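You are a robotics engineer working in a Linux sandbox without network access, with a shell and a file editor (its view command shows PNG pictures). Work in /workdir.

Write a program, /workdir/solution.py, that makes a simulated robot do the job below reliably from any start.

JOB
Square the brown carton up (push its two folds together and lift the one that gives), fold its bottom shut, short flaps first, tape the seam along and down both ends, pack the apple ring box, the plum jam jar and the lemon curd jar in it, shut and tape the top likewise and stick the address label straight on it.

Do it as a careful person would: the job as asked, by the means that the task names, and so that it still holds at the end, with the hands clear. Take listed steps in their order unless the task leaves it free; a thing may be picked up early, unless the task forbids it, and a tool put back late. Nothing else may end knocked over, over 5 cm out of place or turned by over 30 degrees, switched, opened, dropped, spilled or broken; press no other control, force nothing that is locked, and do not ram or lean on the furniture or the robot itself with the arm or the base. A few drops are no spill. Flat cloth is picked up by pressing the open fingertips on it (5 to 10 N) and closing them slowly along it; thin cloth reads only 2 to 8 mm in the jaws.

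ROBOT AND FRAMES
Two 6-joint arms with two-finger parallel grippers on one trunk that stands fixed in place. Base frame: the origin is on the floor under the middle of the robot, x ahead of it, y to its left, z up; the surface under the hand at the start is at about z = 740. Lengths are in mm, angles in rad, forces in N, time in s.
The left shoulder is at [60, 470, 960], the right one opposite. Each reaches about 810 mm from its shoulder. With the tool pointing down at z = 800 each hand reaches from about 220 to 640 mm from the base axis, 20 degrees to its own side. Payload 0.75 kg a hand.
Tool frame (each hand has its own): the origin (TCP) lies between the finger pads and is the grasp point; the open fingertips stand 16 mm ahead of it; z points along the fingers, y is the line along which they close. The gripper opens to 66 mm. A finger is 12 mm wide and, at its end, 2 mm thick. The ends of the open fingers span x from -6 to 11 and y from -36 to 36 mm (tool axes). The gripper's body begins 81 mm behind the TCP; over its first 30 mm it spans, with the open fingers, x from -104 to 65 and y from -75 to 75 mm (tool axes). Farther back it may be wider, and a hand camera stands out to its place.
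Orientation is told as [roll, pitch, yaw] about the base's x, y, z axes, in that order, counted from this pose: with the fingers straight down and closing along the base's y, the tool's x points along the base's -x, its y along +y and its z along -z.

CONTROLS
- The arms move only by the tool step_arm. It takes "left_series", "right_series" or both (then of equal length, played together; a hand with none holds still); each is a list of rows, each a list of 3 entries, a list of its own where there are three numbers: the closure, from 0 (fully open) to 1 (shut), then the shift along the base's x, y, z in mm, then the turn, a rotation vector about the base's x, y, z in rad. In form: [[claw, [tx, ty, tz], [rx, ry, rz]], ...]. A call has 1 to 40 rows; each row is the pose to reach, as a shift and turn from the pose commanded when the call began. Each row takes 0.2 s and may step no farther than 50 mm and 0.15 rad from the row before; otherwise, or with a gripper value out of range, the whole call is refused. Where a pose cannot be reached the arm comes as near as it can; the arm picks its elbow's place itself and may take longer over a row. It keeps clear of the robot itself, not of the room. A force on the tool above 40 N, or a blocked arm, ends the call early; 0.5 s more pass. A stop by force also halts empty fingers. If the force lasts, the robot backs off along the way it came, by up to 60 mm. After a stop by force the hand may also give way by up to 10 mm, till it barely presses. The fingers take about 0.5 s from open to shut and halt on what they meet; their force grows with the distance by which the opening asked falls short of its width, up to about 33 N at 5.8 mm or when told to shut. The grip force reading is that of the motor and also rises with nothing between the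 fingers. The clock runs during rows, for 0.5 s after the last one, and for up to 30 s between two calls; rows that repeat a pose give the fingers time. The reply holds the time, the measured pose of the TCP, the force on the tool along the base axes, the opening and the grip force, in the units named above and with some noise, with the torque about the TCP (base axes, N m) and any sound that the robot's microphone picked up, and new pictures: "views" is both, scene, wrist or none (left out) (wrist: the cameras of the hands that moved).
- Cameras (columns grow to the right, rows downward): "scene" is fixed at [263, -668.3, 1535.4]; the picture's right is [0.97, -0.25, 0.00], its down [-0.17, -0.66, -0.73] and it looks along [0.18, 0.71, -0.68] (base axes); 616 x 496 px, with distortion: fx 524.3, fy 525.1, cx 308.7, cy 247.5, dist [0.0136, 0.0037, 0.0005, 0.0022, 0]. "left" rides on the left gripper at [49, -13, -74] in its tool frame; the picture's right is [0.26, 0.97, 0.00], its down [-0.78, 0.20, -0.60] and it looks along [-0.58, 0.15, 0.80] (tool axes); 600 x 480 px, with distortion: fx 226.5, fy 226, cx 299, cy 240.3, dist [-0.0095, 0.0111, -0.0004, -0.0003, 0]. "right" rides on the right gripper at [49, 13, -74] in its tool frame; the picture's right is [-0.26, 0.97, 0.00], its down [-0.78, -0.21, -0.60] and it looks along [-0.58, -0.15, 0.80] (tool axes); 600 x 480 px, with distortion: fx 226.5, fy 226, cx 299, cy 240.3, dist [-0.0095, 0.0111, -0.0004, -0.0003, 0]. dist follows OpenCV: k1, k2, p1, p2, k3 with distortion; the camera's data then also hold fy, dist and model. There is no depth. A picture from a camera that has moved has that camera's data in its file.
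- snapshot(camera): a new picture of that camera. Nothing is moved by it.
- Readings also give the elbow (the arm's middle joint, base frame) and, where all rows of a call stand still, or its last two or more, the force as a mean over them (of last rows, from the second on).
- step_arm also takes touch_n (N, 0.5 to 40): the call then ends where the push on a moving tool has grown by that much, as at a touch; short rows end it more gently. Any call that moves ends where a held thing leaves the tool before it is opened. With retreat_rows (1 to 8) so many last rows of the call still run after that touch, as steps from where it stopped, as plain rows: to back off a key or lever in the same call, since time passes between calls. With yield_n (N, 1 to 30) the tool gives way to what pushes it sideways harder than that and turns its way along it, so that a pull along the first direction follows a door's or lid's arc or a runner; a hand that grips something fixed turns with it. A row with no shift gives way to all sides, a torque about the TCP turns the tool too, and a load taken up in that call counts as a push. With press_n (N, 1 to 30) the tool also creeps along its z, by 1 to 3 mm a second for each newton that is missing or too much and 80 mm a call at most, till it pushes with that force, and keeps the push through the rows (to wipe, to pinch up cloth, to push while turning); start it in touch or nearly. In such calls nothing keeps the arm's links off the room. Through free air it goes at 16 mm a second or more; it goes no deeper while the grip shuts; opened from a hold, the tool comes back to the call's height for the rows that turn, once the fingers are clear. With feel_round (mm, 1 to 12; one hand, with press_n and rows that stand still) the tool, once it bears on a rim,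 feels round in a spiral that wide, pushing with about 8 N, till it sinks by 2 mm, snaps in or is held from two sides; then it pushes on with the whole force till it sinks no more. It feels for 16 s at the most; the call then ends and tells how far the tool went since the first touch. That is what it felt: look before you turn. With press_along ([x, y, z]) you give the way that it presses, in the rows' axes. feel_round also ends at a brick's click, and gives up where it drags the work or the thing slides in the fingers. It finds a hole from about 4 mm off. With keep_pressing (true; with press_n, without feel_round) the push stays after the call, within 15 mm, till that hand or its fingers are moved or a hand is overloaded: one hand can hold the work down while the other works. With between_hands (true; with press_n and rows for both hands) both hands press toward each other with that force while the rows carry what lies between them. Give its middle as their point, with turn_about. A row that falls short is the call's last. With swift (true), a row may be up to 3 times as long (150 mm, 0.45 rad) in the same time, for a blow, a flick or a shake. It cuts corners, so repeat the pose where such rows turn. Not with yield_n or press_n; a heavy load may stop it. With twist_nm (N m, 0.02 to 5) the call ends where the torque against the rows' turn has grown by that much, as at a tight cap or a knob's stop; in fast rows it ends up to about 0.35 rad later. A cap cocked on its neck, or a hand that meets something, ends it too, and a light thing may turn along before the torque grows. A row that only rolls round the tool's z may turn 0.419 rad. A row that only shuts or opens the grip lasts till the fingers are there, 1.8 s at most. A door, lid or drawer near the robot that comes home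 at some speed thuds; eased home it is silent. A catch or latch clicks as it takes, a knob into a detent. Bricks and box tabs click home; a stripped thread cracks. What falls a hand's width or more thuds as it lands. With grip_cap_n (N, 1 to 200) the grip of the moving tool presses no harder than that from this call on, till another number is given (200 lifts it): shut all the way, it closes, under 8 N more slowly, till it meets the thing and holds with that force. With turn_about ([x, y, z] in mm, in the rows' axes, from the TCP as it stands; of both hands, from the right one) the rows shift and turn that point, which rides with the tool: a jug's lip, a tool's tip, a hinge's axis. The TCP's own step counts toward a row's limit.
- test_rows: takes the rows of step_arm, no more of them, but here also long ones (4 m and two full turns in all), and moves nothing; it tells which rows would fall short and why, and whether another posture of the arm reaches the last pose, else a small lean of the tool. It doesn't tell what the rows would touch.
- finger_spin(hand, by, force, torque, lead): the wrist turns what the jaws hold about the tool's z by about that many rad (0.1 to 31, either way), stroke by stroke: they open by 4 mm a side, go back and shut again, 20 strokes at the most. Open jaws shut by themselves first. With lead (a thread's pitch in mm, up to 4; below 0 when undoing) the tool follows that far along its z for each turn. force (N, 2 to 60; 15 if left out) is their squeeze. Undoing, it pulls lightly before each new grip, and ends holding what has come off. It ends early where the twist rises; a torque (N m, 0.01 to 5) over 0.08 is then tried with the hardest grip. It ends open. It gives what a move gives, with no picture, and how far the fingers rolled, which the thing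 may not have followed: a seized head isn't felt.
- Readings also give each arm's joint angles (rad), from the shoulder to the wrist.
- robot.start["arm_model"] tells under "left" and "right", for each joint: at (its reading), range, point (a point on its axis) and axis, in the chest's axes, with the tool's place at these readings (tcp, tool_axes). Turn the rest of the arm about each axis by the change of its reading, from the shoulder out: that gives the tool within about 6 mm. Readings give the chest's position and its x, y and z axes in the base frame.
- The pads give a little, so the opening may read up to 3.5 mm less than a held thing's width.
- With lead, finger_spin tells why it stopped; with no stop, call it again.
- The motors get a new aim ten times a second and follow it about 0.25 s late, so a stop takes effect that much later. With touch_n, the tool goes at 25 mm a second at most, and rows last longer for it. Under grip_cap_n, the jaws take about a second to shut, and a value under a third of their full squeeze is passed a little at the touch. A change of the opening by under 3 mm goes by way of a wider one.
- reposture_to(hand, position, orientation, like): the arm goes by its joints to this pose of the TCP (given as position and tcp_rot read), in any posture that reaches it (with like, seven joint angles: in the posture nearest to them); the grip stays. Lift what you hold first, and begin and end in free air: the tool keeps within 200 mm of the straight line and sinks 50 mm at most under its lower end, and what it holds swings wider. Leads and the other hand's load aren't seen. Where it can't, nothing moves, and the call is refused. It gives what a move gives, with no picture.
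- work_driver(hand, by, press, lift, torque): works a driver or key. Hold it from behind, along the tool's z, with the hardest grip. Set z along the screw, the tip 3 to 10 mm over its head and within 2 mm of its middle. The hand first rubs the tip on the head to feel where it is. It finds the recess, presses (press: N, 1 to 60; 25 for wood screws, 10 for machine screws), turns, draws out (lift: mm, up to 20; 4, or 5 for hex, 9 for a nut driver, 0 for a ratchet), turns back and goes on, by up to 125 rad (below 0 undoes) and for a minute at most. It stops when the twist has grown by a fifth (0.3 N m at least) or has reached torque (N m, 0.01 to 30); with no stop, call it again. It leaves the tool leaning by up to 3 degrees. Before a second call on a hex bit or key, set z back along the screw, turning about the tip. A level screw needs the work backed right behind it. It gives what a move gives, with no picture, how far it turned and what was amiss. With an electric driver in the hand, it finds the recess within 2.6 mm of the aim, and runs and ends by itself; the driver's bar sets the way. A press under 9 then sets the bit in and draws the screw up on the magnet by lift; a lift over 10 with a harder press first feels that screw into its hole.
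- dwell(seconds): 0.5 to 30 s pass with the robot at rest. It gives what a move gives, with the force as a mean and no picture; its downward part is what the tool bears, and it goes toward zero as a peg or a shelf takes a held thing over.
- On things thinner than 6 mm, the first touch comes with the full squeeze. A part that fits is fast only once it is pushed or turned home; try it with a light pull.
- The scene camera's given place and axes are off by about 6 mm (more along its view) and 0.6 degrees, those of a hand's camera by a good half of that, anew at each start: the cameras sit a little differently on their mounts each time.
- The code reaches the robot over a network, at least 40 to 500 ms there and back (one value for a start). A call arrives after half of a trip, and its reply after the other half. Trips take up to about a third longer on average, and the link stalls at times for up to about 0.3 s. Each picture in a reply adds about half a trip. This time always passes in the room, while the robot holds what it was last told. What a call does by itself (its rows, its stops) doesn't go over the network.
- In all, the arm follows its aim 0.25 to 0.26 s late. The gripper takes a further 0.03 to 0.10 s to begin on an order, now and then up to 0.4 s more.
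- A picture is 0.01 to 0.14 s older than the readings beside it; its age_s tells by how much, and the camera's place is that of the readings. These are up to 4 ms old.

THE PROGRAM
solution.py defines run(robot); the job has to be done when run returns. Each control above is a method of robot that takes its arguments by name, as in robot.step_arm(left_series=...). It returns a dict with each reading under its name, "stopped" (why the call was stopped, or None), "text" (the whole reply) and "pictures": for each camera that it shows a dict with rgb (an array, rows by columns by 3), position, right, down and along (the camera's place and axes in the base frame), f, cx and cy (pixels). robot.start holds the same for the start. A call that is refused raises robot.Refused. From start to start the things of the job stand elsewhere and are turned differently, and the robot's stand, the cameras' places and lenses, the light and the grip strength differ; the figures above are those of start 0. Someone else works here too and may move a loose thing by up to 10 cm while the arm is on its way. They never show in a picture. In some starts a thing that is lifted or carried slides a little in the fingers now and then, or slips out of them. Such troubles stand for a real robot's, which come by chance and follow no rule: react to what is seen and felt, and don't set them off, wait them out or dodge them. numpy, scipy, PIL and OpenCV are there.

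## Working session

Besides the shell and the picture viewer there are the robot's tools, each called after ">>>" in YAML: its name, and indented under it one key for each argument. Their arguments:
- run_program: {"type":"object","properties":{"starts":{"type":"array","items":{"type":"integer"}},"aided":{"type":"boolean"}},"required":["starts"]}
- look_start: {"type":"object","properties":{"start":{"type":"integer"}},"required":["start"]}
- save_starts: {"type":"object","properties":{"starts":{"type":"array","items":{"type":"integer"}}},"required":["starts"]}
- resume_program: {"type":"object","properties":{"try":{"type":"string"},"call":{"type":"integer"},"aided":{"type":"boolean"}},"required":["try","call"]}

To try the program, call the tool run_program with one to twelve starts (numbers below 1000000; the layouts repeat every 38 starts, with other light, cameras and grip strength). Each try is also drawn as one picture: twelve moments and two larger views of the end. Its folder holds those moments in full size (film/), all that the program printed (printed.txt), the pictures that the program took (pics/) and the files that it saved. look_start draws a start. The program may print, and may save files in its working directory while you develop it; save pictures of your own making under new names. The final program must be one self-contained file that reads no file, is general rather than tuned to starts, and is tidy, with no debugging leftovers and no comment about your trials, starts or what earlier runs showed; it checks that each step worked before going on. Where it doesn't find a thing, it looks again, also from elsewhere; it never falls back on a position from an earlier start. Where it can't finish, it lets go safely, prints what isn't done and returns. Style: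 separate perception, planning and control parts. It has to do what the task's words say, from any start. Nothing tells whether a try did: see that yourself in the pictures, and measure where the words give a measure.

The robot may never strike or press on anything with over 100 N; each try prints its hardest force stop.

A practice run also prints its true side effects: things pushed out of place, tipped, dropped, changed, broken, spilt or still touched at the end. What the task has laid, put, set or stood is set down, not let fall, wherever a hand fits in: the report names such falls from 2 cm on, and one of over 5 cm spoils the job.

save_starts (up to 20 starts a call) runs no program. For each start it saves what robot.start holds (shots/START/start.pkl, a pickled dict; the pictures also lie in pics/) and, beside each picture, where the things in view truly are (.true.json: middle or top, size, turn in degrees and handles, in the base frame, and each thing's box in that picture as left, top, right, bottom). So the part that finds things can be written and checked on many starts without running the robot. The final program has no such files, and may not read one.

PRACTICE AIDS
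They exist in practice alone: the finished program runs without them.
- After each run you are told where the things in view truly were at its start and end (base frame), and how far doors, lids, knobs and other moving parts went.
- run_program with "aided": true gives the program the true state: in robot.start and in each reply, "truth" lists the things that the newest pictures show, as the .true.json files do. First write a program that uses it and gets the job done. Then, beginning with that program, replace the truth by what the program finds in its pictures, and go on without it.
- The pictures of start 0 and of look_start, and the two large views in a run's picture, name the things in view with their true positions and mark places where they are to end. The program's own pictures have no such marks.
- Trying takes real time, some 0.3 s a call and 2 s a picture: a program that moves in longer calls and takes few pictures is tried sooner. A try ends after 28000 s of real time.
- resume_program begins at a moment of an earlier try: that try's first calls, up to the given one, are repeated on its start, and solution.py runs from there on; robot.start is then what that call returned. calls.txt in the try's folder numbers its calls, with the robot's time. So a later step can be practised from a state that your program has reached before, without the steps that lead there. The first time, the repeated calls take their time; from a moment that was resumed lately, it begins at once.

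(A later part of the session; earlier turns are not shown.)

```bash
cd /workdir && sed -n 312,472p src/6_job.py
```

```text
                    {LEFT: ZERO, RIGHT: ZERO}, least=3)
            body.go({hand: [pose] for hand, pose in zip(HANDS, at_folds(place, 16, 70))})
        else:
            raise Trouble("the fold does not give")
        del scene.places[FLAT_CARTON]
        for stage in (50, 10, 9, 18, 35), (70, 27, 7, 23, 35), (100, 43, 6, 42, 38), (135, 58, 8, 58, 46):
            squeeze(crease, u, *stage)
        require(norm(left.tip - right.tip) < 185, "the carton slipped from between the hands")
        nearest = min(footprint(solid(name, scene.places[name]))[:, 1].min() for name in GOODS)
        spot = scene.spot(0)
        goal = vec(spot[0], min(spot[1] + 80, nearest - 62), MAT)
        for at, along in (crease + Z * 20, u), (goal + Z * 20, -Y), (goal, -Y):
            squeeze(at, along, 135, 58, 8, 58, 46)
        for stage in (125, 68, 3, 60, 52), (110, 75, 2, 60, 55), (100, 78, 0, 60, 55):
            squeeze(goal, -Y, *stage)
        right.shift(-Y * 35, step=10)
        body.go({LEFT: [moved(left.aim, vec(0, 35, 15))], RIGHT: [moved(right.aim, vec(0, -10, 60))]}, step=10)
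        body.go({LEFT: [moved(left.aim, vec(-20, 60, 50))], RIGHT: [moved(right.aim, vec(-20, -50, 90))]})
        scene.carton = Carton(goal[0] - 3, goal[1] - 84, 0, 8, 0, OPEN, OPEN)

    def lift_fold(self, place, height, force):
        """Push the folds together, the right fingertips in the crack of theirs, and lift that one."""
        body, left, right = self.body, self.left, self.right
        u = heading(place[2])
        body.go({hand: [pose] for hand, pose in zip(HANDS, at_folds(place, 13, 20))}, step=15, learn=FLAT)
        body.go({LEFT: [at_folds(place, 6, -4)[0]], RIGHT: [at_folds(place, 8, height)[1]]}, step=6)
        right.settle(0.6)
        body.go({LEFT: [at_folds(place, 3, -4)[0]], RIGHT: [at_folds(place, 2, height)[1]]},
                {LEFT: u * 6, RIGHT: -u * 8}, least=4)
        for angle, share in (4, 0.75), (8, 1):
            line = u * cos(angle) + Z * sin(angle)
            fold = level(place, MAT + height) - u * 185 + line * 372
            body.go({LEFT: [left.aim], RIGHT: [tip(fold, right.aim.R)]},
                    {LEFT: u * force * share * 0.7, RIGHT: -line * force * share}, step=8)

    # ---- moving the opened carton -------------------------------------------

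    def reach_for_walls(self, poses_for, flipped, closure):
        """Bring both hands near the long walls, to poses that follow the carton as it is seen."""
        for attempt in range(4):
            for hand, pose in poses_for(self.scene.carton).items():
                self.travel(self.body.arms[hand], pose, flipped=flipped, closure=closure, margin=20)
            if self.look_at_carton(self.left, self.right) < 10:
                return
        raise Trouble("the carton does not stay in its place")

    def clamp(self, poses, n, force, **options):
        self.body.go({hand: [step[hand] for step in poses] for hand in HANDS},
                     {LEFT: -n * force, RIGHT: n * force}, **options)

    def trim_together(self, mask):
        """Trim away what both hands miss in the mean, which leaves their squeeze as it is."""
        miss = (self.left.miss() + self.right.miss()) / 2
        for arm in self.left, self.right:
            arm.trim = np.clip(arm.trim + mask * miss, -25, 25)

    def roll(self):
        """Clamp the carton by its long walls and roll it a quarter turn away from the robot."""
        rolls = self.scene.carton.rolls
        ahead, above, first, last_tilt = ((0, 42, -90, 65), (-5, 15, -80, 50), (-18, 50, -90, 42))[rolls]

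        def hold(carton):
            return carton.middle + carton.e * ahead + Z * above

        def wall(carton):
            return 82 + (0 if rolls % 2 else 100 * abs(sin(carton.skew)))

        if rolls == 1:
            self.centre_carton(45)
        else:
            self.look_at_carton(self.left, self.right, free=(self.right, self.left))
        self.reach_for_walls(lambda c: clamping(hold(c) + Z * 30, c.yaw, first, wall(c) + 36, 65), True, 0.2)
        carton = self.scene.carton
        after = Carton(*self.scene.spot(rolls + 1), 0, rolls + 1, carton.bottom, carton.top)
        start = hold(carton)
        end = after.middle + after.e * above - Z * ahead
        self.clamp([clamping(start, carton.yaw, first, wall(carton) + 18, 65)], carton.n, 0, step=15)
        self.trim_together(EVERY_WAY)
        self.clamp([clamping(start, carton.yaw, first, 82, 65)], carton.n, 0, step=8)
        self.clamp([clamping(start, carton.yaw, first, 82, 65)], carton.n, 7, least=4)
        require(150 < norm(self.left.tip - self.right.tip) < 190, "the carton is not between the hands")

        def rolled(share, height):
            return clamping(level(start + (end - start) * share, height), carton.yaw + (after.yaw - carton.yaw) * share,
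                            first + 90 * share, 82, 65 + (last_tilt - 65) * share)

        top = 945 if rolls else 955
        self.clamp([rolled(i / 9, top + min(0, end[2] + 40 - top) * max(0, i - 5) / 4) for i in range(10)],
                   after.n, 7, step=12)
        for height in range(32, -33, -8):
            self.trim_together(FLAT * (height > 10))
            self.clamp([rolled(1, end[2] + height)], after.n, 7, step=6)
            borne = -(self.left.miss()[2] + self.right.miss()[2]) / 2
            if height == 32:
                unborne = borne
            elif borne - unborne > 4:
                break
        self.clamp([rolled(1, end[2] + height + 5)], after.n, 0, least=3)
        self.scene.carton = after
        self.leave_walls()

    def leave_walls(self):
        e, n = self.scene.carton.e, self.scene.carton.n
        for out, shift, step in (28, ZERO, 8), (45, Z * 70 - e * 10, 25):
            self.body.go({LEFT: [moved(self.left.aim, shift + n * out)],
                          RIGHT: [moved(self.right.aim, shift - n * out)]}, step=step)

    def centre_carton(self, tolerance):
        """Find the standing carton and, if it is too far off, slide it to the work spot between both hands."""
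        def hold(carton, up=0, half_gap=82):
            return clamping(carton.middle + Z * (up + (-25 if carton.rolls == 1 else 25)), carton.yaw, 0, half_gap, 50)

        goal = self.scene.spot(self.scene.carton.rolls)
        for attempt in range(4):
            self.look_at_carton(self.left, self.right, free=(self.right, self.left))
            off = goal - self.scene.carton[:3]
            if norm(off[:2]) < tolerance and abs(off[2]) < tolerance / 3:
                return
            self.reach_for_walls(lambda c: hold(c, 30, 125), False, 0)
            start = carton = self.scene.carton
            self.clamp([hold(carton, 0, 100)], carton.n, 0, step=15)
            self.clamp([hold(carton)], carton.n, 6, step=5)
            for share in (0.3, 0.6, 0.9, 1, 1):
                carton = Carton(*(start[:3] + (goal - start[:3]) * share), *start[3:])
                self.clamp([hold(carton)], carton.n, 6, step=8)
                self.trim_together(EVERY_WAY * 0.7)
            self.clamp([hold(carton)], carton.n, 0, least=3)
            self.scene.carton = carton
            self.leave_walls()
        raise Trouble("the carton could not be moved to where the hands reach it")

    # ---- folding ------------------------------------------------------------

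    def set_flaps(self, angles):
        self.scene.carton = self.scene.carton.with_flaps(angles)

    def fold_shut(self):
        """Fold the upper flaps in, short ones first; the left hand ends holding both long ones."""
        self.centre_carton(22)
        self.fold_near_flap()
        self.fold_far_flap()
        self.fold_left_flap()
        self.fold_right_flap()
        self.hand_over()

    def fold_near_flap(self):
        """Fold the near flap and press on it; the right hand backs the carton up at the far flap."""
        body, left, right = self.body, self.left, self.right
        for attempt in range(4):
            carton = self.scene.carton
            self.travel(left, moved(at_near_flap(carton, 0), Z * 5 - carton.e * 35), flipped=False, closure=1)
            self.travel(right, moved(at_far_flap(carton, 0, 55), Z * 50 + carton.e * 15), flipped=False, closure=0)
            if self.look_at_carton(left, right) < 10:
                break
            self.rest(right)
            self.centre_carton(22)
        carton = self.scene.carton
        e = carton.e
        body.go({LEFT: [moved(at_near_flap(carton, 0), -e * 10)], RIGHT: [moved(at_far_flap(carton, 0, 55), e * 12)]},
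                step=8, learn=EVERY_WAY)
        for near, far, force in (0, 0, 0), (14, 12, 4), (30, 24, 4), (46, 32, 3.5), (60, 34, 2.5), (74, 32, 1.5):
```

```bash
cd /workdir && cat src/5_control.py
```

```text
# =============================================================================
# Control
# =============================================================================

FRICTION = np.radians(vec(0.08, 0.66, 0.40, 0.18, 0.20, 0.15))   # by which each joint trails
SOFTNESS = np.radians(vec(0.95, 0.17, 0.12, 0.70, 0.60, 2.00))   # rad for a N m at each joint
OPENING = 66.0

Row = namedtuple("Row", "command closure goal way push")


class Arm:
    """One arm: where it is, where it was sent, and what it carries and presses with."""

    def __init__(self, body, hand, reply):
        self.body, self.hand = body, hand
        self.nominal = self.chain = Chain(hand)
        self.mount = np.zeros(6)
        self.let_go()
        self.read(reply)
        self.closure = float(np.clip(1 - self.gap / OPENING, 0, 1))
        self.start_over()

    def read(self, reply):
        def reading(name):
            return np.array(reply[f"{self.hand}_{name}"], float)

        self.read_pose = Pose(reading("position"),
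                              Rotation.from_euler("xyz", reading("tcp_rot")).as_matrix() @ DOWN)
        coarse = np.delete(reading("joint angles"), 2)
        fine = self.nominal.nearest(self.read_pose, coarse)
        self.q = fine if fine is not None and np.abs(fine - coarse).max() < 0.05 else coarse
        self.force, self.gap = reading("wrist_force"), float(reading("finger_gap"))

    def start_over(self):
        """Take the present posture as the one that was asked for."""
        self.goal, self.way, self.push, self.trim = self.q, np.zeros(6), ZERO, ZERO
        self.aim, self.command = self.pose, self.command_for(self.q, self.way, ZERO)
        self.astray = True

    def calibrate(self, errors):
        self.chain, self.mount = Chain(self.hand, errors[:6], errors[6:9]), errors[9:]
        self.aim = self.chain.pose(self.goal)

    def carry(self, mass, centre, balls=(), point=FINGERTIP[2] * Z):
        """Note a load (kg), its covering balls and the point that presses; tool frame."""
        self.load, self.held, self.point = (mass, centre), np.reshape(balls, (-1, 4)), point

    def let_go(self):
        self.carry(0.0, ZERO)

    @property
    def pose(self):
        return self.chain.pose(self.q)

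    @property
    def flipped(self):
        return bool(self.goal[4] < 0)

    @property
    def tip(self):
        p, R = self.pose
        return p + R[:, 2] * FINGERTIP[2]

    def miss(self):
        """From where the pressing point is to where it should be."""
        pose = self.pose
        return self.aim.p - pose.p + (self.aim.R - pose.R) @ self.point

    def shape(self, closure=None):
        gap = self.gap if closure is None else OPENING * (1 - closure)
        return np.vstack([gripper_balls(self.hand, gap), self.held])

    def balls(self):
        middles, radii = self.chain.balls(self.q, self.shape())
        return middles[0], radii

    def command_for(self, q, way, push):
        """Pose to command so that the soft joints come to rest at q while pressing with push."""
        elbow, wrist, p, R = self.nominal.links(q + np.vstack([np.zeros(6), np.eye(6) * 1e-5]))
        moment = (0.97 * elbow + 0.46 * wrist + 0.115 * (wrist + R[..., 2] * 45)
                  + 0.6 * (wrist + R @ vec(-12, 0, 105)) + self.load[0] * (p + R @ self.load[1])
                  - 0.165 * elbow)
        work = 9.81 * moment[:, 2] + (p + R @ self.point) @ push
        torque = (work[1:] - work[0]) / 1e-5 / 1000
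        return self.nominal.pose(q + FRICTION * way + SOFTNESS * torque)

    def go(self, *poses, push=None, closure=None, **options):
        """Move along straight lines; see Body.go."""
        return self.body.go({self.hand: list(poses)}, {self.hand: push}, {self.hand: closure}, **options)

    def shift(self, *shifts, **options):
        return self.go(*[moved(self.aim, d) for d in shifts], **options)

    def grip(self, closure, hold=4, **options):
        return self.go(self.aim, closure=closure, hold=hold, **options)

    def lower(self, pose):
        """Let a load down onto what is under a pose, in small steps until it is borne."""
        self.go(moved(pose, Z * 10), step=5)
        height, force = self.miss()[2], self.force[2]
        try:
            for rest in range(7, -9, -3):
                self.go(moved(pose, Z * rest))
                if height - self.miss()[2] > 3 or self.force[2] - force > 8:
                    break
        except Stopped:
            if self.pose.p[2] > pose.p[2] + 15:
                raise
        self.let_go()

    def settle(self, tolerance=0.7, rounds=2):
        """Trim away what the model of the joints has missed."""
        for _ in range(rounds):
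            if np.abs(self.miss()).max() > tolerance:
                self.trim = np.clip(self.trim + self.miss(), -20, 20)
                self.go(self.aim)


class Body:
    """Both arms and the link to the robot."""

    def __init__(self, robot):
        self.robot, self.reply = robot, robot.start
        self.arms = {hand: Arm(self, hand, robot.start) for hand in HANDS}
        self.scene_errors = np.zeros(6)
        self.sounds = []

    def take(self, reply):
        self.reply = reply
        for arm in self.arms.values():
            arm.read(reply)

    def calibrate(self, errors):
        self.scene_errors = errors["scene"]
        for hand, arm in self.arms.items():
            arm.calibrate(errors[hand])

    def other(self, arm):
        return self.arms[LEFT if arm.hand == RIGHT else RIGHT]

    def view_of(self, name, picture):
        blockers = [np.column_stack(arm.balls()) for arm in self.arms.values()]
        view = View(name, picture, np.vstack(blockers), self.arms.get(name))
        if name in self.arms:
            chain = self.arms[name].chain
            return view.corrected(np.r_[chain.offsets, chain.shoulder - Chain(name).shoulder,
                                        self.arms[name].mount])
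        return view.corrected(self.scene_errors)

    def snapshot(self, name):
        self.take({**self.reply, **self.robot.snapshot(camera=name)})
        return self.view_of(name, self.reply["pictures"][name])

    def go(self, poses, pushes=None, closures=None, step=30, least=1, hold=1, learn=None, most=25):
        """Move hands along straight lines through their poses, in step with each other.

        The pushes are reached at the end and then stay.  With learn, a mask over
        the base's axes, what is missed at the end is added to the later moves.
        """
        goals = {hand: [] for hand in poses}
        for targets in itertools.zip_longest(*poses.values()):
            legs = {}
            for hand, target in zip(poses, targets):
                arm = self.arms[hand]
                start = arm.chain.pose(goals[hand][-1] if goals[hand] else arm.goal)
                legs[hand] = start, start if target is None else moved(target, arm.trim)
            far = max(max(norm(b.p - a.p) / step, norm(spin_of(b.R @ a.R.T)) / min(0.1, step / 80))
                      for a, b in legs.values())
            count = max(int(np.ceil(far - 1e-6)), least, 1)
            for (hand, (a, b)), i in itertools.product(legs.items(), range(count)):
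                arm, pose = self.arms[hand], between(a, b, (i + 1) / count)
                q = arm.chain.solve(pose, arm.flipped)
                if arm.chain.room(q) < 0 or np.abs(q - (goals[hand] or [arm.goal])[-1]).max() > 1:
                    raise Unreachable(f"the {hand} hand cannot get to {pose.p.round()}")
                goals[hand].append(q)
        self.play(goals, pushes or {}, closures or {}, hold)
        for hand in poses:
            arm = self.arms[hand]
            arm.aim = poses[hand][-1]
            if learn is not None:
                arm.trim = np.clip(arm.trim + 0.8 * learn * arm.miss(), -most, most)

    def play(self, goals, pushes, closures, hold):
        """Send each hand through its list of postures."""
        rows = {}
        for hand, postures in goals.items():
            arm = self.arms[hand]
            push = arm.push if pushes.get(hand) is None else pushes[hand]
            closure = arm.closure if closures.get(hand) is None else closures[hand]
            rows[hand] = [Row(arm.command, arm.closure, arm.goal, arm.way, arm.push)]
            for i, q in enumerate(postures + postures[-1:] * hold):
                share, last = min(1, (i + 1) / len(postures)), rows[hand][-1]
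                way = np.clip(last.way + (q - last.goal) / np.radians(0.12), -1, 1)
                force = arm.push + (push - arm.push) * share
                rows[hand].append(Row(arm.command_for(q, way, force),
                                      arm.closure + (closure - arm.closure) * share, q, way, force))
        steps, i = list(zip(*rows.values())), 1
        while i < len(steps):
            pairs = list(zip(steps[i - 1], steps[i]))
            if any(norm(b.command.p - a.command.p) > 48
                   or norm(spin_of(b.command.R @ a.command.R.T)) > 0.145 for a, b in pairs):
                steps.insert(i, [b._replace(command=between(a.command, b.command, 0.5)) for a, b in pairs])
            else:
                i += 1
        for i in range(1, len(steps), 40):
            self.send(dict(zip(rows, zip(*steps[i:i + 40]))))

    def send(self, rows):
        series = {}
        for hand, part in rows.items():
            p, R = self.arms[hand].command
            series[hand + "_series"] = [[float(np.clip(row.closure, 0, 1)), (row.command.p - p).tolist(),
                                         spin_of(row.command.R @ R.T).tolist()] for row in part]
        self.take(self.robot.step_arm(**series))
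        for heard in re.findall(r"heard: (.*)", self.reply["text"]):
            self.sounds += re.findall(r"\w+", heard)
        short = [hand for hand in rows if f"{hand} hand out of reach" in self.reply["text"]]
        for hand, part in rows.items():
            arm = self.arms[hand]
            arm.command, arm.closure, arm.goal, arm.way, arm.push = part[-1]
            if self.reply["stopped"] or hand in short:
                arm.start_over()
        if self.reply["stopped"] or short:
            raise Stopped(self.reply["stopped"] or f"the {short[0]} hand fell short")

    def space(self, arm, boxes, closure=None):
        return Space(arm.chain, arm.shape(closure), boxes, self.other(arm).balls())

    def travel(self, arm, pose, boxes, flipped=None, closure=None, margin=25):
        """Go to a pose by a free route, with the wrist bent as it is unless told otherwise."""
        for bent in (arm.flipped, not arm.flipped) if flipped is None else (flipped,):
            end = arm.chain.solve(pose, bent)
            if arm.chain.room(end) > 0:
                break
        else:
            raise Unreachable(f"the {arm.hand} hand cannot get to {pose.p.round()}")
        for attempt in range(3):
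            try:
                self.follow(arm, self.space(arm, boxes, closure).route(arm.goal, end, margin, attempt), closure)
                break
            except Stopped:
                if attempt == 2:
                    raise
        if arm.astray:
            arm.command, arm.astray = arm.command_for(arm.q, arm.way, ZERO), False
            self.swing(arm, [end], closure)
        arm.aim, arm.trim = pose, ZERO

    def follow(self, arm, route, closure):
        pending, last = [], arm.goal
        for q in route:
            if q[4] * last[4] < 0:
                middle, reach = last[4] / (last[4] - q[4]), 0.25 / abs(last[4] - q[4])
                self.swing(arm, pending + [last + (q - last) * max(0, middle - reach)], closure)
                self.bend_over(arm, last + (q - last) * min(1, middle + reach))
                pending = []
            pending.append(q)
            last = q
        self.swing(arm, pending, closure)
        if np.abs(arm.q - last).max() > 0.2:
            arm.start_over()
            raise Stopped(f"the {arm.hand} arm did not follow its route")

    def swing(self, arm, postures, closure=None):
        """Move the joints evenly from one posture to the next."""
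        goals = [arm.goal]
        for q in postures:
            line = np.linspace(goals[-1], q, 40)
            _, _, p, _ = arm.chain.links(line)
            far = np.linalg.norm(np.diff(p, axis=0), axis=1).max() * 39
            count = max(far / 36, np.abs(q - goals[-1]).max() / 0.12, norm((q - goals[-1])[3:]) / 0.14)
            goals += list(np.linspace(goals[-1], q, int(count) + 2)[1:])
        self.play({arm.hand: goals[1:]}, {arm.hand: ZERO}, {arm.hand: closure}, 1)

    def bend_over(self, arm, q):
        """Pass the straight wrist, which rows of poses cannot be trusted to do."""
        command = arm.command_for(q, np.zeros(6), ZERO)
        try:
            self.take(self.robot.reposture_to(
                hand=arm.hand, position=command.p.tolist(), like=np.insert(q, 2, 0).tolist(),
                orientation=Rotation.from_matrix(command.R @ DOWN).as_euler("xyz").tolist()))
            arm.command, arm.goal, arm.way, arm.astray = command, q, np.zeros(6), False
        except self.robot.Refused:
            self.swing(arm, [q])
        if np.abs(arm.q - q).max() > 0.3:
            arm.start_over()
            raise Stopped(f"the {arm.hand} wrist did not bend over")
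```

```bash
cd /workdir && cat src/4_plan.py
```

```text
# =============================================================================
# Planning: poses
# =============================================================================

EYE = vec(49, 0, -74)    # a hand's camera, tool frame


def viewpoint(eye, target, roll):
    """Pose that shows the target in the half of the picture that the fingers leave free."""
    z = unit(target - eye)
    y = unit(np.cross(heading(roll), z))
    R = np.column_stack([np.cross(y, z), y, z]) @ turn(Y, 10)
    return Pose(eye - R @ EYE, R)


def viewpoints(space, target, distance, tilts, sides=range(0, 360, 30), flipped=False):
    """Reachable, free postures that look at a target from several sides: (posture, pose)."""
    found = []
    for tilt, side, roll in itertools.product(tilts, sides, range(0, 360, 30)):
        eye = target + distance * (heading(side) * sin(tilt) + Z * cos(tilt))
        pose = viewpoint(eye, target, roll)
        q = space.chain.solve(pose, flipped)
        if space.chain.room(q) > 0.12 and abs(q[4]) > 0.4:
            found.append((q, pose))
    clear = space.clearance(np.array([q for q, _ in found])) if found else []
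    return [option for option, c in zip(found, clear) if c > 35]


def varied(options, start, count):
    """Some of the options (posture, pose) that differ the most, in a short order."""
    chosen = [min(options, key=lambda o: length([o[0], start]))]
    while len(chosen) < count:
        chosen.append(max(options, key=lambda o: min(norm((o[0] - c[0]) * (3, 3, 3, 1.2, 1.5, 0.7))
                                                     for c in chosen)))
    return min(itertools.permutations(chosen), key=lambda way: length([start] + [q for q, _ in way]))


class Scene:
    """What is known of the table: the mat, the loose things' places (x, y, yaw) and the carton."""

    def __init__(self, mat):
        self.mat, self.places, self.carton = mat, {}, None

    @property
    def edge(self):
        """The table's near edge."""
        return self.mat[0] - 202

    def spot(self, rolls):
        """Place (x, y, yaw) where the hands can work on the carton, clear of the goods on the table.

        For taping it is turned, which keeps the right wrist from coming straight.
        """
        if not any(name in self.places for name in GOODS):
            return vec(430, -55, -30)
        return vec(max(392, self.edge + 72), *((-120, 0), (-125, -18), (-120, 0), (-145, 0))[rolls])

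    @property
    def furniture(self):
        x, y, _ = self.mat
        leaflet = turn(Y, 36)
        return [slab(self.edge, 1000, -1200, y + 495, MAT), slab(self.edge, 1000, -1200, y - 430, 830),
                Box(vec(x + 205, y, TABLE) + leaflet @ vec(60, 0, 165), vec(60, 300, 165), leaflet)]

    def solids(self, *without):
        """Boxes round everything but the named things."""
        things = [part for name, place in self.places.items() if name not in without
                  for part in (gun_parts(place) if name == GUN else [solid(name, place)])]
        return self.furniture + things + ([self.carton.solid] if self.carton and "carton" not in without else [])


def solid(name, place):
    length, width, height = KINDS[name].size
    if name == LABEL:
        return box(level(place, 777.5) + heading(place[2]) * 14, (142, 120, 75), place[2])
    return box(level(place, TABLE + height / 2), (length, width, height), place[2])


def gun_parts(place):
    gun = lying_gun(place)
    return [box(gun.p + gun.R @ middle, size, place[2]) for middle, size in
            ((vec(34, 10, -2), (100, 100, 54)), (vec(110, -32, -2), (84, 62, 54)), (vec(-88, -16, -7), (136, 24, 42)))]


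def footprint(thing):
    """Points round and in the base of an upright box."""
    grid = [np.linspace(-half, half, 2 + int(half / 10)) for half in thing.half[:2]]
    return level(thing.centre, MAT + 5) + np.array(list(itertools.product(*grid, [0]))) @ thing.R.T


def apart(thing, others):
    return min((distances(footprint(thing), other).min() for other in others), default=999)


def left_at_fold(p, u, tilt):
    """Pose of the left hand behind its fold, with the lower of its cameras over the carton."""
    R = lean(u, tilt) @ turn(Z, 180)
    return tip(p - R[:, 0] * 2 * FINGERTIP[0], R)


def at_folds(place, back, height):
    """Poses of the left and right hands behind the flat carton's folds."""
    middle, u = level(place, MAT + height), heading(place[2])
    return (left_at_fold(middle - u * (185 + back), u, 14), tip(middle + u * (185 + back), lean(-u, 40)))


def on_flat_carton(place, height, toward):
    """Poses of the fingertips on the flat carton; to turn it, the left hand helps, leaning toward a heading."""
    middle, u = level(place, 754 + height), heading(place[2])
    if toward is None:
        return {RIGHT: tip(middle, lean(-u, 12))}
    return {LEFT: tip(middle - u * 140, lean(heading(toward), 42)), RIGHT: tip(middle + u * 110, lean(-u, 12))}


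def swept(space, poses):
    """Balls (x, y, z, radius) that an arm fills along poses, or None if it is not free to go there."""
    postures = trace(space.chain, poses, False)
    if postures is None or space.clearance(postures).min() < 4:
        return None
    middles, radii = space.chain.balls(postures, space.hand_balls)
    return np.column_stack([np.vstack(middles), np.tile(radii, len(postures))])


def squaring_room(scene, spaces, place):
    """Balls that the flat carton there and the hands at its folds fill, or None if it is no place for that."""
    flat, points = solid(FLAT_CARTON, place), footprint(solid(FLAT_CARTON, place))
    past_mat = at_folds(place, 0, 0)[0].p[1] - scene.mat[1] - MAT_HALF[1]
    if (points[:, 0].min() < 205 or place[0] < scene.edge + 80 or apart(flat, spaces[LEFT].boxes) < 12
            or -10 < past_mat < 16):    # there the left fingertips would catch on the mat's rim
        return None
    room = [np.column_stack([points, np.full(len(points), 10)])]
    for hand, high, low in zip(HANDS, at_folds(place, 16, 40), at_folds(place, 6, -3)):
        room.append(swept(spaces[hand], [high, low]))
        if room[-1] is None:
            return None
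    return np.vstack(room)


def hinders(name, place, room, margin):
    return (distances(room[:, :3], solid(name, place)) - room[:, 3]).min() < margin


Squaring = namedtuple("Squaring", "place toward room hindering")


def squarings(scene, spaces, place):
    """The ways to get the flat carton to a place and square it there."""
    now = scene.places[FLAT_CARTON]
    rooms = []
    for spare in [ZERO] if place is now else [vec(8, -8, 0), vec(-8, 8, 0)]:
        rooms.append(squaring_room(scene, spaces, place + spare))
        if rooms[-1] is None:
            return
    for toward in [None] if place[2] == now[2] else (-60, -45, -75, -30, -90):
        way = [on_flat_carton(at, height, toward) for at, height in ((now, 40), (now, 0), (place, 0))]
        hands = [] if toward is None else [swept(spaces[hand], [step[hand] for step in way]) for hand in HANDS]
        if all(balls is not None for balls in hands):
            room = np.vstack(rooms + hands)
            yield Squaring(place, toward, room, [name for name in GOODS if hinders(name, scene.places[name], room, 3)
                                                 or in_the_way(scene, name, scene.places[name])])


def plan_squaring(scene, spaces):
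    """The way to square the carton that takes the least moving of things, or None."""
    def effort(place):
        return 0 if place is now else 50 + 0.25 * norm((place - now) * (1, 1, 3)) + 40 * (place[2] != now[2])

    now, best, least = scene.places[FLAT_CARTON], None, np.inf
    spaces = {hand: space.among(scene.solids(FLAT_CARTON, *GOODS)[1:]) for hand, space in spaces.items()}
    yaws = [now[2]] + [yaw for yaw in (-82, -90, -98) if abs(yaw - now[2]) > 5]
    options = [vec(*place) for place in itertools.product(range(340, 500, 20), range(-310, 30, 12), yaws)]
    for place in [now] + sorted(options, key=effort):
        if effort(place) >= least:
            break
        for plan in squarings(scene, spaces, place):
            if effort(place) + 110 * len(plan.hindering) < least:
                best, least = plan, effort(place) + 110 * len(plan.hindering)
    return best


def squeezing(crease, u, opened, rocked, tilts):
    """Poses at the folds, and the line between them, for a carton that rocks on a crease."""
    left = crease + 210 * (-u * cos(rocked) + Z * sin(rocked))
    right = crease + 160 * (u * cos(opened - rocked) + Z * sin(opened - rocked))
    line = unit(right - left)
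    return left_at_fold(left - line * 5, u, tilts[0]), tip(right + line * 4 + Z, lean(-u, tilts[1])), line


def clamping(middle, yaw, roll, half_gap, tilt):
    """Poses of both hands at the long walls; at a roll of 0 the fingertips are side by side."""
    R = turn(Z, yaw) @ turn(Y, roll)
    return {hand: tip(middle + R[:, 1] * half_gap * side, R @ lean(-Y * side, tilt))
            for hand, side in zip(HANDS, (1, -1))}


def steeper_between(a, b):
    """A pose half way, steep enough for the wrist to stay bent."""
    p, R = between(a, b, 0.5)
    return Pose(p, turn(unit(np.cross(Z, R[:, 2])), 18) @ R)


def behind_flap(crease, inward, radius, angle):
    """Point just outside a flap that is folded inward by an angle."""
    return crease + radius * (Z * cos(angle) + inward * sin(angle)) - 4 * (inward * cos(angle) - Z * sin(angle))


def at_near_flap(carton, angle):
    """Pose of the shut left hand behind the near short flap."""
    crease = carton.rim - carton.e * carton.LONG - carton.n * 20 - Z * 4
    return tip(behind_flap(crease, carton.e, 55, angle), lean(heading(carton.yaw - 15), 56) @ turn(Z, -30))


def at_far_flap(carton, angle, radius=71):
    """Pose of the open right hand with its farther finger behind the far short flap."""
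    R = turn(carton.e, np.interp(angle, (20, 60), (20, 10))) @ lean(-carton.n, 0)
    point = behind_flap(carton.rim + carton.e * carton.LONG - carton.n * 20 - Z * 4, -carton.e, radius, angle)
    return tip(point - carton.e * 33 - R[:, 0] * FINGERTIP[0], R)


def at_left_flap(carton, angle, radius):
    """Pose of the open left hand with its lower finger behind the left long flap."""
    R = lean(heading(carton.yaw - 72), 48) @ turn(Z, -90)
    point = behind_flap(carton.rim + carton.n * 82 - carton.e * 16, -carton.n, radius, angle)
    return tip(point - R[:, 1] * np.sign(R[2, 1]) * 34 - R[:, 0] * FINGERTIP[0], R)


Hold = namedtuple("Hold", "tilt along cant")    # the hand's lean, its place along the box, its lean sideways
PACKING_HOLD = Hold(24, 22, 0)
HOLDS = [Hold(tilt, along, cant) for cant in (0, 12, -12, 22, -22)
         for tilt, along in ((24, 0), (24, -34), (34, -34), (44, -34))]


def grasp(name, place, toward, hold):
    """Pose that grips one of the goods by its top, leaning toward a heading."""
    R = turn(heading(toward), hold.cant) @ lean(heading(toward), hold.tilt)
    top = level(place, KINDS[name].top) + heading(toward) * hold.along * (name == APPLES)
    return Pose(top - Z * 8 - R[:, 0] * FINGERTIP[0], R)


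def grasp_headings(scene, space, name, place, hold, margin=3):
    """Headings with which a hand can take a thing up or set it down, the most reachable first."""
    def crowding(toward):
        postures = trace(space.chain, [moved(grasp(name, place, toward, hold), Z * z) for z in (0, 70)], False)
        if postures is None:
            return None
        clear = space.clearance(postures).min()
        spare = min(space.chain.room(q) for q in postures)
        return None if clear < margin else -min(clear, 25) - 100 * min(spare, 0.3) + 5 * abs(postures[0, 5])

    space = space.among(scene.solids(name))
    headings = place[2] + vec(0, 180) if name == APPLES else range(-180, 180, 20)
    scores = {toward: crowding(toward) for toward in headings}
    return sorted((toward for toward in scores if scores[toward] is not None), key=scores.get)


def in_the_way(scene, name, place):
    """Whether a thing there would hinder the work on the carton."""
    x, y, _ = scene.spot(0)
    return apart(solid(name, place), [slab(x - 150, x + 215, -900, y + 122, 900)]) < 0


def free_places(scene, name):
    """Places on the table for one of the goods, out of the way and with room round them."""
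    others = scene.solids(name)[2:]
    xs, ys = np.arange(max(scene.edge + 45, 270), 640, 20), np.arange(20, scene.mat[1] + 456, 15)
    for place in itertools.product(xs, ys, range(-90, 90, 30) if name == APPLES else [0]):
        thing = solid(name, place)
        corners = footprint(thing)
        if (corners[:, 0].min() > scene.edge + 12 and corners[:, 1].max() < scene.mat[1] + 483
                and not in_the_way(scene, name, place) and apart(thing, others) > 18):
            yield vec(*place)


Move = namedtuple("Move", "name hand hold start_heading place end_heading")


def plan_move(scene, spaces, name, places, margin):
    """How one hand can take one of the goods to the first of some places that allows it, or None."""
    ways = [(hand, hold, grasp_headings(scene, spaces[hand], name, scene.places[name], hold, margin))
            for hold in HOLDS if name == APPLES or not hold.cant for hand in HANDS]
    ways = [way for way in ways if way[2]][:6]
    for place in places if ways else ():
        for hand, hold, starts in ways:
            ends = grasp_headings(scene, spaces[hand], name, place, hold._replace(cant=0), max(margin, -3))
            if ends:
                return Move(name, hand, hold, starts[0], place, ends[0])
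    return None


def plan_parking(scene, spaces, name, margin, room=None):
    """A move that takes one of the goods out of the carton's way and of a room, toward the robot."""
    def cost(place):
        return (0.3 * norm((place - scene.places[name])[:2]) + 0.3 * place[0]
                + abs(footprint(solid(name, place))[:, 1].min() - 90))

    return plan_move(scene, spaces, name, (place for place in sorted(free_places(scene, name), key=cost)
                                           if room is None or not hinders(name, place, room, 8)), margin)


def plan_shunting(scene, spaces, name, margin, room=None):
    """A move that takes one of the goods nearer to the table's corner, to make room for another."""
    def from_corner(place):
        return norm(place[:2] - (scene.edge, scene.mat[1] + 495))

    places = sorted(free_places(scene, name), key=from_corner)
    return plan_move(scene, spaces, name, (
        place for place in places if from_corner(place) < from_corner(scene.places[name]) - 30
        and (room is None or not hinders(name, place, room, 8))), margin)


def first_move(scene, spaces, choices, *more):
    """The first move that one of some (planner, name) finds; if none does, the fingers may pass closer by."""
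    plans = (planner(scene, spaces, name, margin, *more) for margin in (3, -4, -11) for planner, name in choices)
    return next((plan for plan in plans if plan), None)


def plan_relay(scene, spaces, name, margin):
    """A move that brings one of the goods to where the right hand, with some to spare, can take it."""
    places = sorted(free_places(scene, name), key=lambda place: norm(place[:2] - (310, 60)))
    return plan_move(scene, spaces, name, (
        place for place in places if place[0] < 480 and place[1] < 170
        and all(grasp_headings(scene, spaces[RIGHT], name, place + d, PACKING_HOLD)
                for d in (ZERO, vec(5, 5, 5), vec(0, -5, -5)))), margin)


def in_carton(carton, name, end, side, inward, height):
    """Pose over a thing's place in the carton, tilted so that the hand passes the flaps."""
    tilt = turn(carton.n, -11 * end)
    R = tilt @ lean(carton.n * side, 24)
    resting = 749 + (KINDS[name].size[2] - 8) * cos(11) + 26 * sin(11)
    return Pose(level(carton.middle, resting + height) + carton.e * (34 - inward) * end + carton.n * 35 * side
                - R[:, 0] * FINGERTIP[0], R)


GUN_GRIP = Pose(vec(-41, -16, -6), lean(X, 45) @ turn(Z, 180))    # the tool in the gun's frame


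def compose(a, b):
    return Pose(a.p + a.R @ b.p, a.R @ b.R)


def inverse(a):
    return Pose(-a.p @ a.R, a.R.T)


def lying_gun(place):
    return Pose(level(place, GUN_HEIGHT), turn(Z, place[2]))


def at_gun(chain, place, in_hand):
    """Pose that holds the lying gun, turned a little where a joint would be near its limit."""
    p, R = compose(lying_gun(place), inverse(in_hand))
    poses = [Pose(p, turn(Z, turned) @ R) for turned in (0, 3, -3, 6, -6)]
    return max(poses, key=lambda pose: min(0.1, *(chain.room(chain.solve(moved(pose, Z * z), False)) for z in (0, 60))))


def gun_axes(carton, slant):
    """The gun's axes for taping toward the robot, with the handle slanted from the upright."""
    along = turn(carton.n, slant) @ -Z
    return np.column_stack([along, np.cross(-carton.n, along), -carton.n])


def label_grip(free_end, u, pitch, aside):
    """Pose that pinches the free end of a label that points along u; the hand comes from aside."""
    flat = turn(Z, aside) @ lean(u, 90) @ turn(Z, -90)
    return tip(free_end, turn(np.cross(Z, u), pitch) @ flat)


def label_way(place, pitch, aside):
    """Poses that take the label off its feeder: two on the way there, the pinch, and the pull."""
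    u = heading(place[2])
    grip = label_grip(level(place, 815) - u * 40, u, pitch, aside)
    return [moved(grip, -u * back + Z * up) for back, up in
            ((45, 20), (28, 0), (0, 0), (15, 3), (40, 12), (62, 36), (85, 80))]


def plan_label(space, place):
    """The pitch and the side from which the left hand can take the label, or None."""
    ways = itertools.product((8, 0), (-20, -30, -10, -40, 0, -50, 15, -60), (12, 17, 22, 28))
    return next(((pitch, aside) for margin, aside, pitch in ways
                 if space.bend_for(label_way(place, pitch, aside), margin, [True])), None)
```

```bash
cd /workdir && ls runs/068_start40 runs/068_start40/film | head -40; W=170 tmp/L 068_start40 '== 4' | head -90
```

```text
runs/068_start40:
calls.txt
film
film.png
log.txt
pics
printed.txt
solution.py
state.pkl
views.pkl

runs/068_start40/film:
00_0s.png
01_19s.png
02_53s.png
03_80s.png
04_108s.png
05_162s.png
06_192s.png
07_231s.png
08_275s.png
09_321s.png
10_364s.png
11_393s.png
== 4 fold the bottom shut #111 t=304 real=471
> fold_shut #111 t=304
 > centre_carton #111 t=304 22
 carton #114 24 [392 -124 -17 -2] moved [-0 1 1] err [4.2 3.7 0.3] share 0.72 n 225 (1, O, O)
 < centre_carton  [388 -128 871 -18 90]
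 > fold_near_flap #114 t=304
 carton #123 24 [391 -127 -18 -3] moved [-0 -3 -0] err [4.  0.6 0. ] share 0.62 n 274 (1, O, O)
 #124 fold_near_:2053 l[269 -111 972] m[1 1 -3] F[-0 3 1] g0 r[470 -176 970] m[0 0 -1] F[0 -0 2] g66
 #125 fold_near_:2056 l[280 -112 970] m[-0 -1 -0] F[-1 7 0] g0 r[460 -173 966] m[-0 1 3] F[7 2 0] g66
 #126 fold_near_:2056 l[291 -116 968] m[1 -0 1] F[-5 6 1] g0 r[447 -169 968] m[1 0 0] F[7 1 -2] g66
 #127 fold_near_:2056 l[303 -122 962] m[3 1 2] F[-7 7 2] g0 r[441 -167 967] m[-4 2 -1] F[10 1 1] g66
 #128 fold_near_:2056 l[314 -127 953] m[5 2 2] F[-8 8 3] g0 r[433 -166 965] m[-2 3 -2] F[10 -0 0] g66
 #129 fold_near_:2056 l[320 -131 948] m[7 4 -2] F[-8 8 4] g0 r[432 -166 964] m[-3 3 -2] F[5 -3 2] g66
 #130 fold_near_:2056 l[332 -131 935] m[0 2 -1] F[-5 -0 6] g0 r[431 -162 961] m[-1 -1 1] F[6 -1 2] g66
 #131 fold_near_:2059 l[349 -123 906] m[-13 -7 7] F[-1 -0 17] g0 r[432 -159 963] m[5 -6 3] F[6 3 -1] g66
 #132 fold_near_:2063 l[349 -123 906] m[-13 -7 8] F[-1 0 16] g0 r[447 -161 984] m[8 -10 1] F[-4 -2 -2] g66
 < fold_near_flap  [374 -120 871 -19 90] lb=14 rb=103
 > fold_far_flap #132 t=344
 carton #135 24 [381 -122 -18 -5] moved [-11 4 -0] err [ 6.5 -2.   0.9] share 0.55 n 158 (1, (103, None, 0, 0), O) lb=14 rb=109
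 #136 fold_far_f:2073 l[348 -123 905] m[-12 -7 9] F[0 -2 14] g0 r[452 -169 983] m[1 0 0] F[5 4 1] g66
 #137 fold_far_f:2073 l[348 -123 904] m[-12 -7 9] F[0 -0 14] g0 r[442 -167 983] m[-1 1 0] F[5 3 1] g66
 #138 fold_far_f:2075 l[348 -123 904] m[-12 -7 9] F[-2 -0 17] g0 r[425 -158 982] m[4 -4 1] F[7 4 0] g66
 #139 fold_far_f:2075 l[348 -123 904] m[-12 -7 9] F[0 -0 15] g0 r[415 -159 978] m[-0 2 -1] F[4 2 1] g66
 #140 fold_far_f:2075 l[348 -123 904] m[-12 -7 9] F[-0 -0 16] g0 r[404 -155 970] m[-4 2 -2] F[2 1 5] g66
 #141 fold_far_f:2075 l[348 -123 904] m[-12 -7 10] F[-1 -0 17] g0 r[391 -150 954] m[-2 1 1] F[3 -1 4] g66
 #142 fold_far_f:2075 l[348 -123 904] m[-12 -7 10] F[-2 0 15] g0 r[383 -148 940] m[-2 2 -0] F[3 -2 4] g66
 #143 fold_far_f:2075 l[348 -123 904] m[-12 -7 10] F[0 0 16] g0 r[378 -146 925] m[-1 1 1] F[2 -0 5] g66
 #144 fold_far_f:2078 l[348 -123 903] m[-12 -7 11] F[-1 -1 14] g0 r[376 -148 904] m[1 3 7] F[4 -0 9] g65
 #145 fold_far_f:2081 l[321 -116 945] m[-14 -6 4] F[1 -7 -3] g0 r[371 -146 900] m[6 1 11] F[2 -0 6] g66
 #146 fold_far_f:2082 l[252 -96 988] m[-11 -4 1] F[1 -8 -0] g0 r[371 -146 900] m[6 1 12] F[0 -1 6] g66
 < fold_far_flap  [368 -120 871 -22 90] lb=106 rb=103 ft=2
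 > fold_left_flap #146 t=365
 carton #150 24 [377 -124 -22 -3] moved [-4 -1 -4] err [ 9.4 -3.2 -0.4] share 0.54 n 157 (1, (103, 103, 0, 0), O) lb=107 rb=104 ft=2
 #151 fold_left_:2094 l[402 -5 961] m[-0 -1 -2] F[-4 2 -0] g64 r[371 -146 899] m[6 1 13] F[-0 0 5] g66
 #152 fold_left_:2099 l[392 -21 955] m[6 4 4] F[-3 6 2] g64 r[370 -146 898] m[7 1 13] F[-1 -2 4] g66
 #153 fold_left_:2099 l[390 -33 955] m[2 1 2] F[-3 7 1] g64 r[370 -146 898] m[7 1 14] F[-2 -1 4] g66
 #154 fold_left_:2099 l[390 -46 950] m[-3 -2 -1] F[-3 9 2] g64 r[370 -146 898] m[7 1 14] F[-0 -2 3] g66
 carton #157 24 [369 -138 -19 -3] moved [-8 -14 3] err [ 5.9  2.  -0.7] share 0.50 n 162 (1, (103, 103, None, 0), O) fb=11 lb=106 rb=105 bt=7
 carton #157 45 [369 -138 -20 -2] moved [-8 -15 3] err [ 5.8  1.7 -0.9] share 0.49 n 160 (1, (103, 103, None, 0), O) fb=11 lb=106 rb=105 bt=7
 #158 fold_left_:2099 l[384 -66 941] m[-14 -7 -4] F[0 8 6] g64 r[370 -147 898] m[6 2 14] F[-1 -4 5] g66
 #159 fold_left_:2099 l[389 -69 927] m[-21 -13 -1] F[2 9 7] g64 r[371 -148 898] m[5 3 14] F[-2 -3 6] g66
FAIL the left flap does not fold fold_shut:2036/fold_left_flap:2102/require:1595
```

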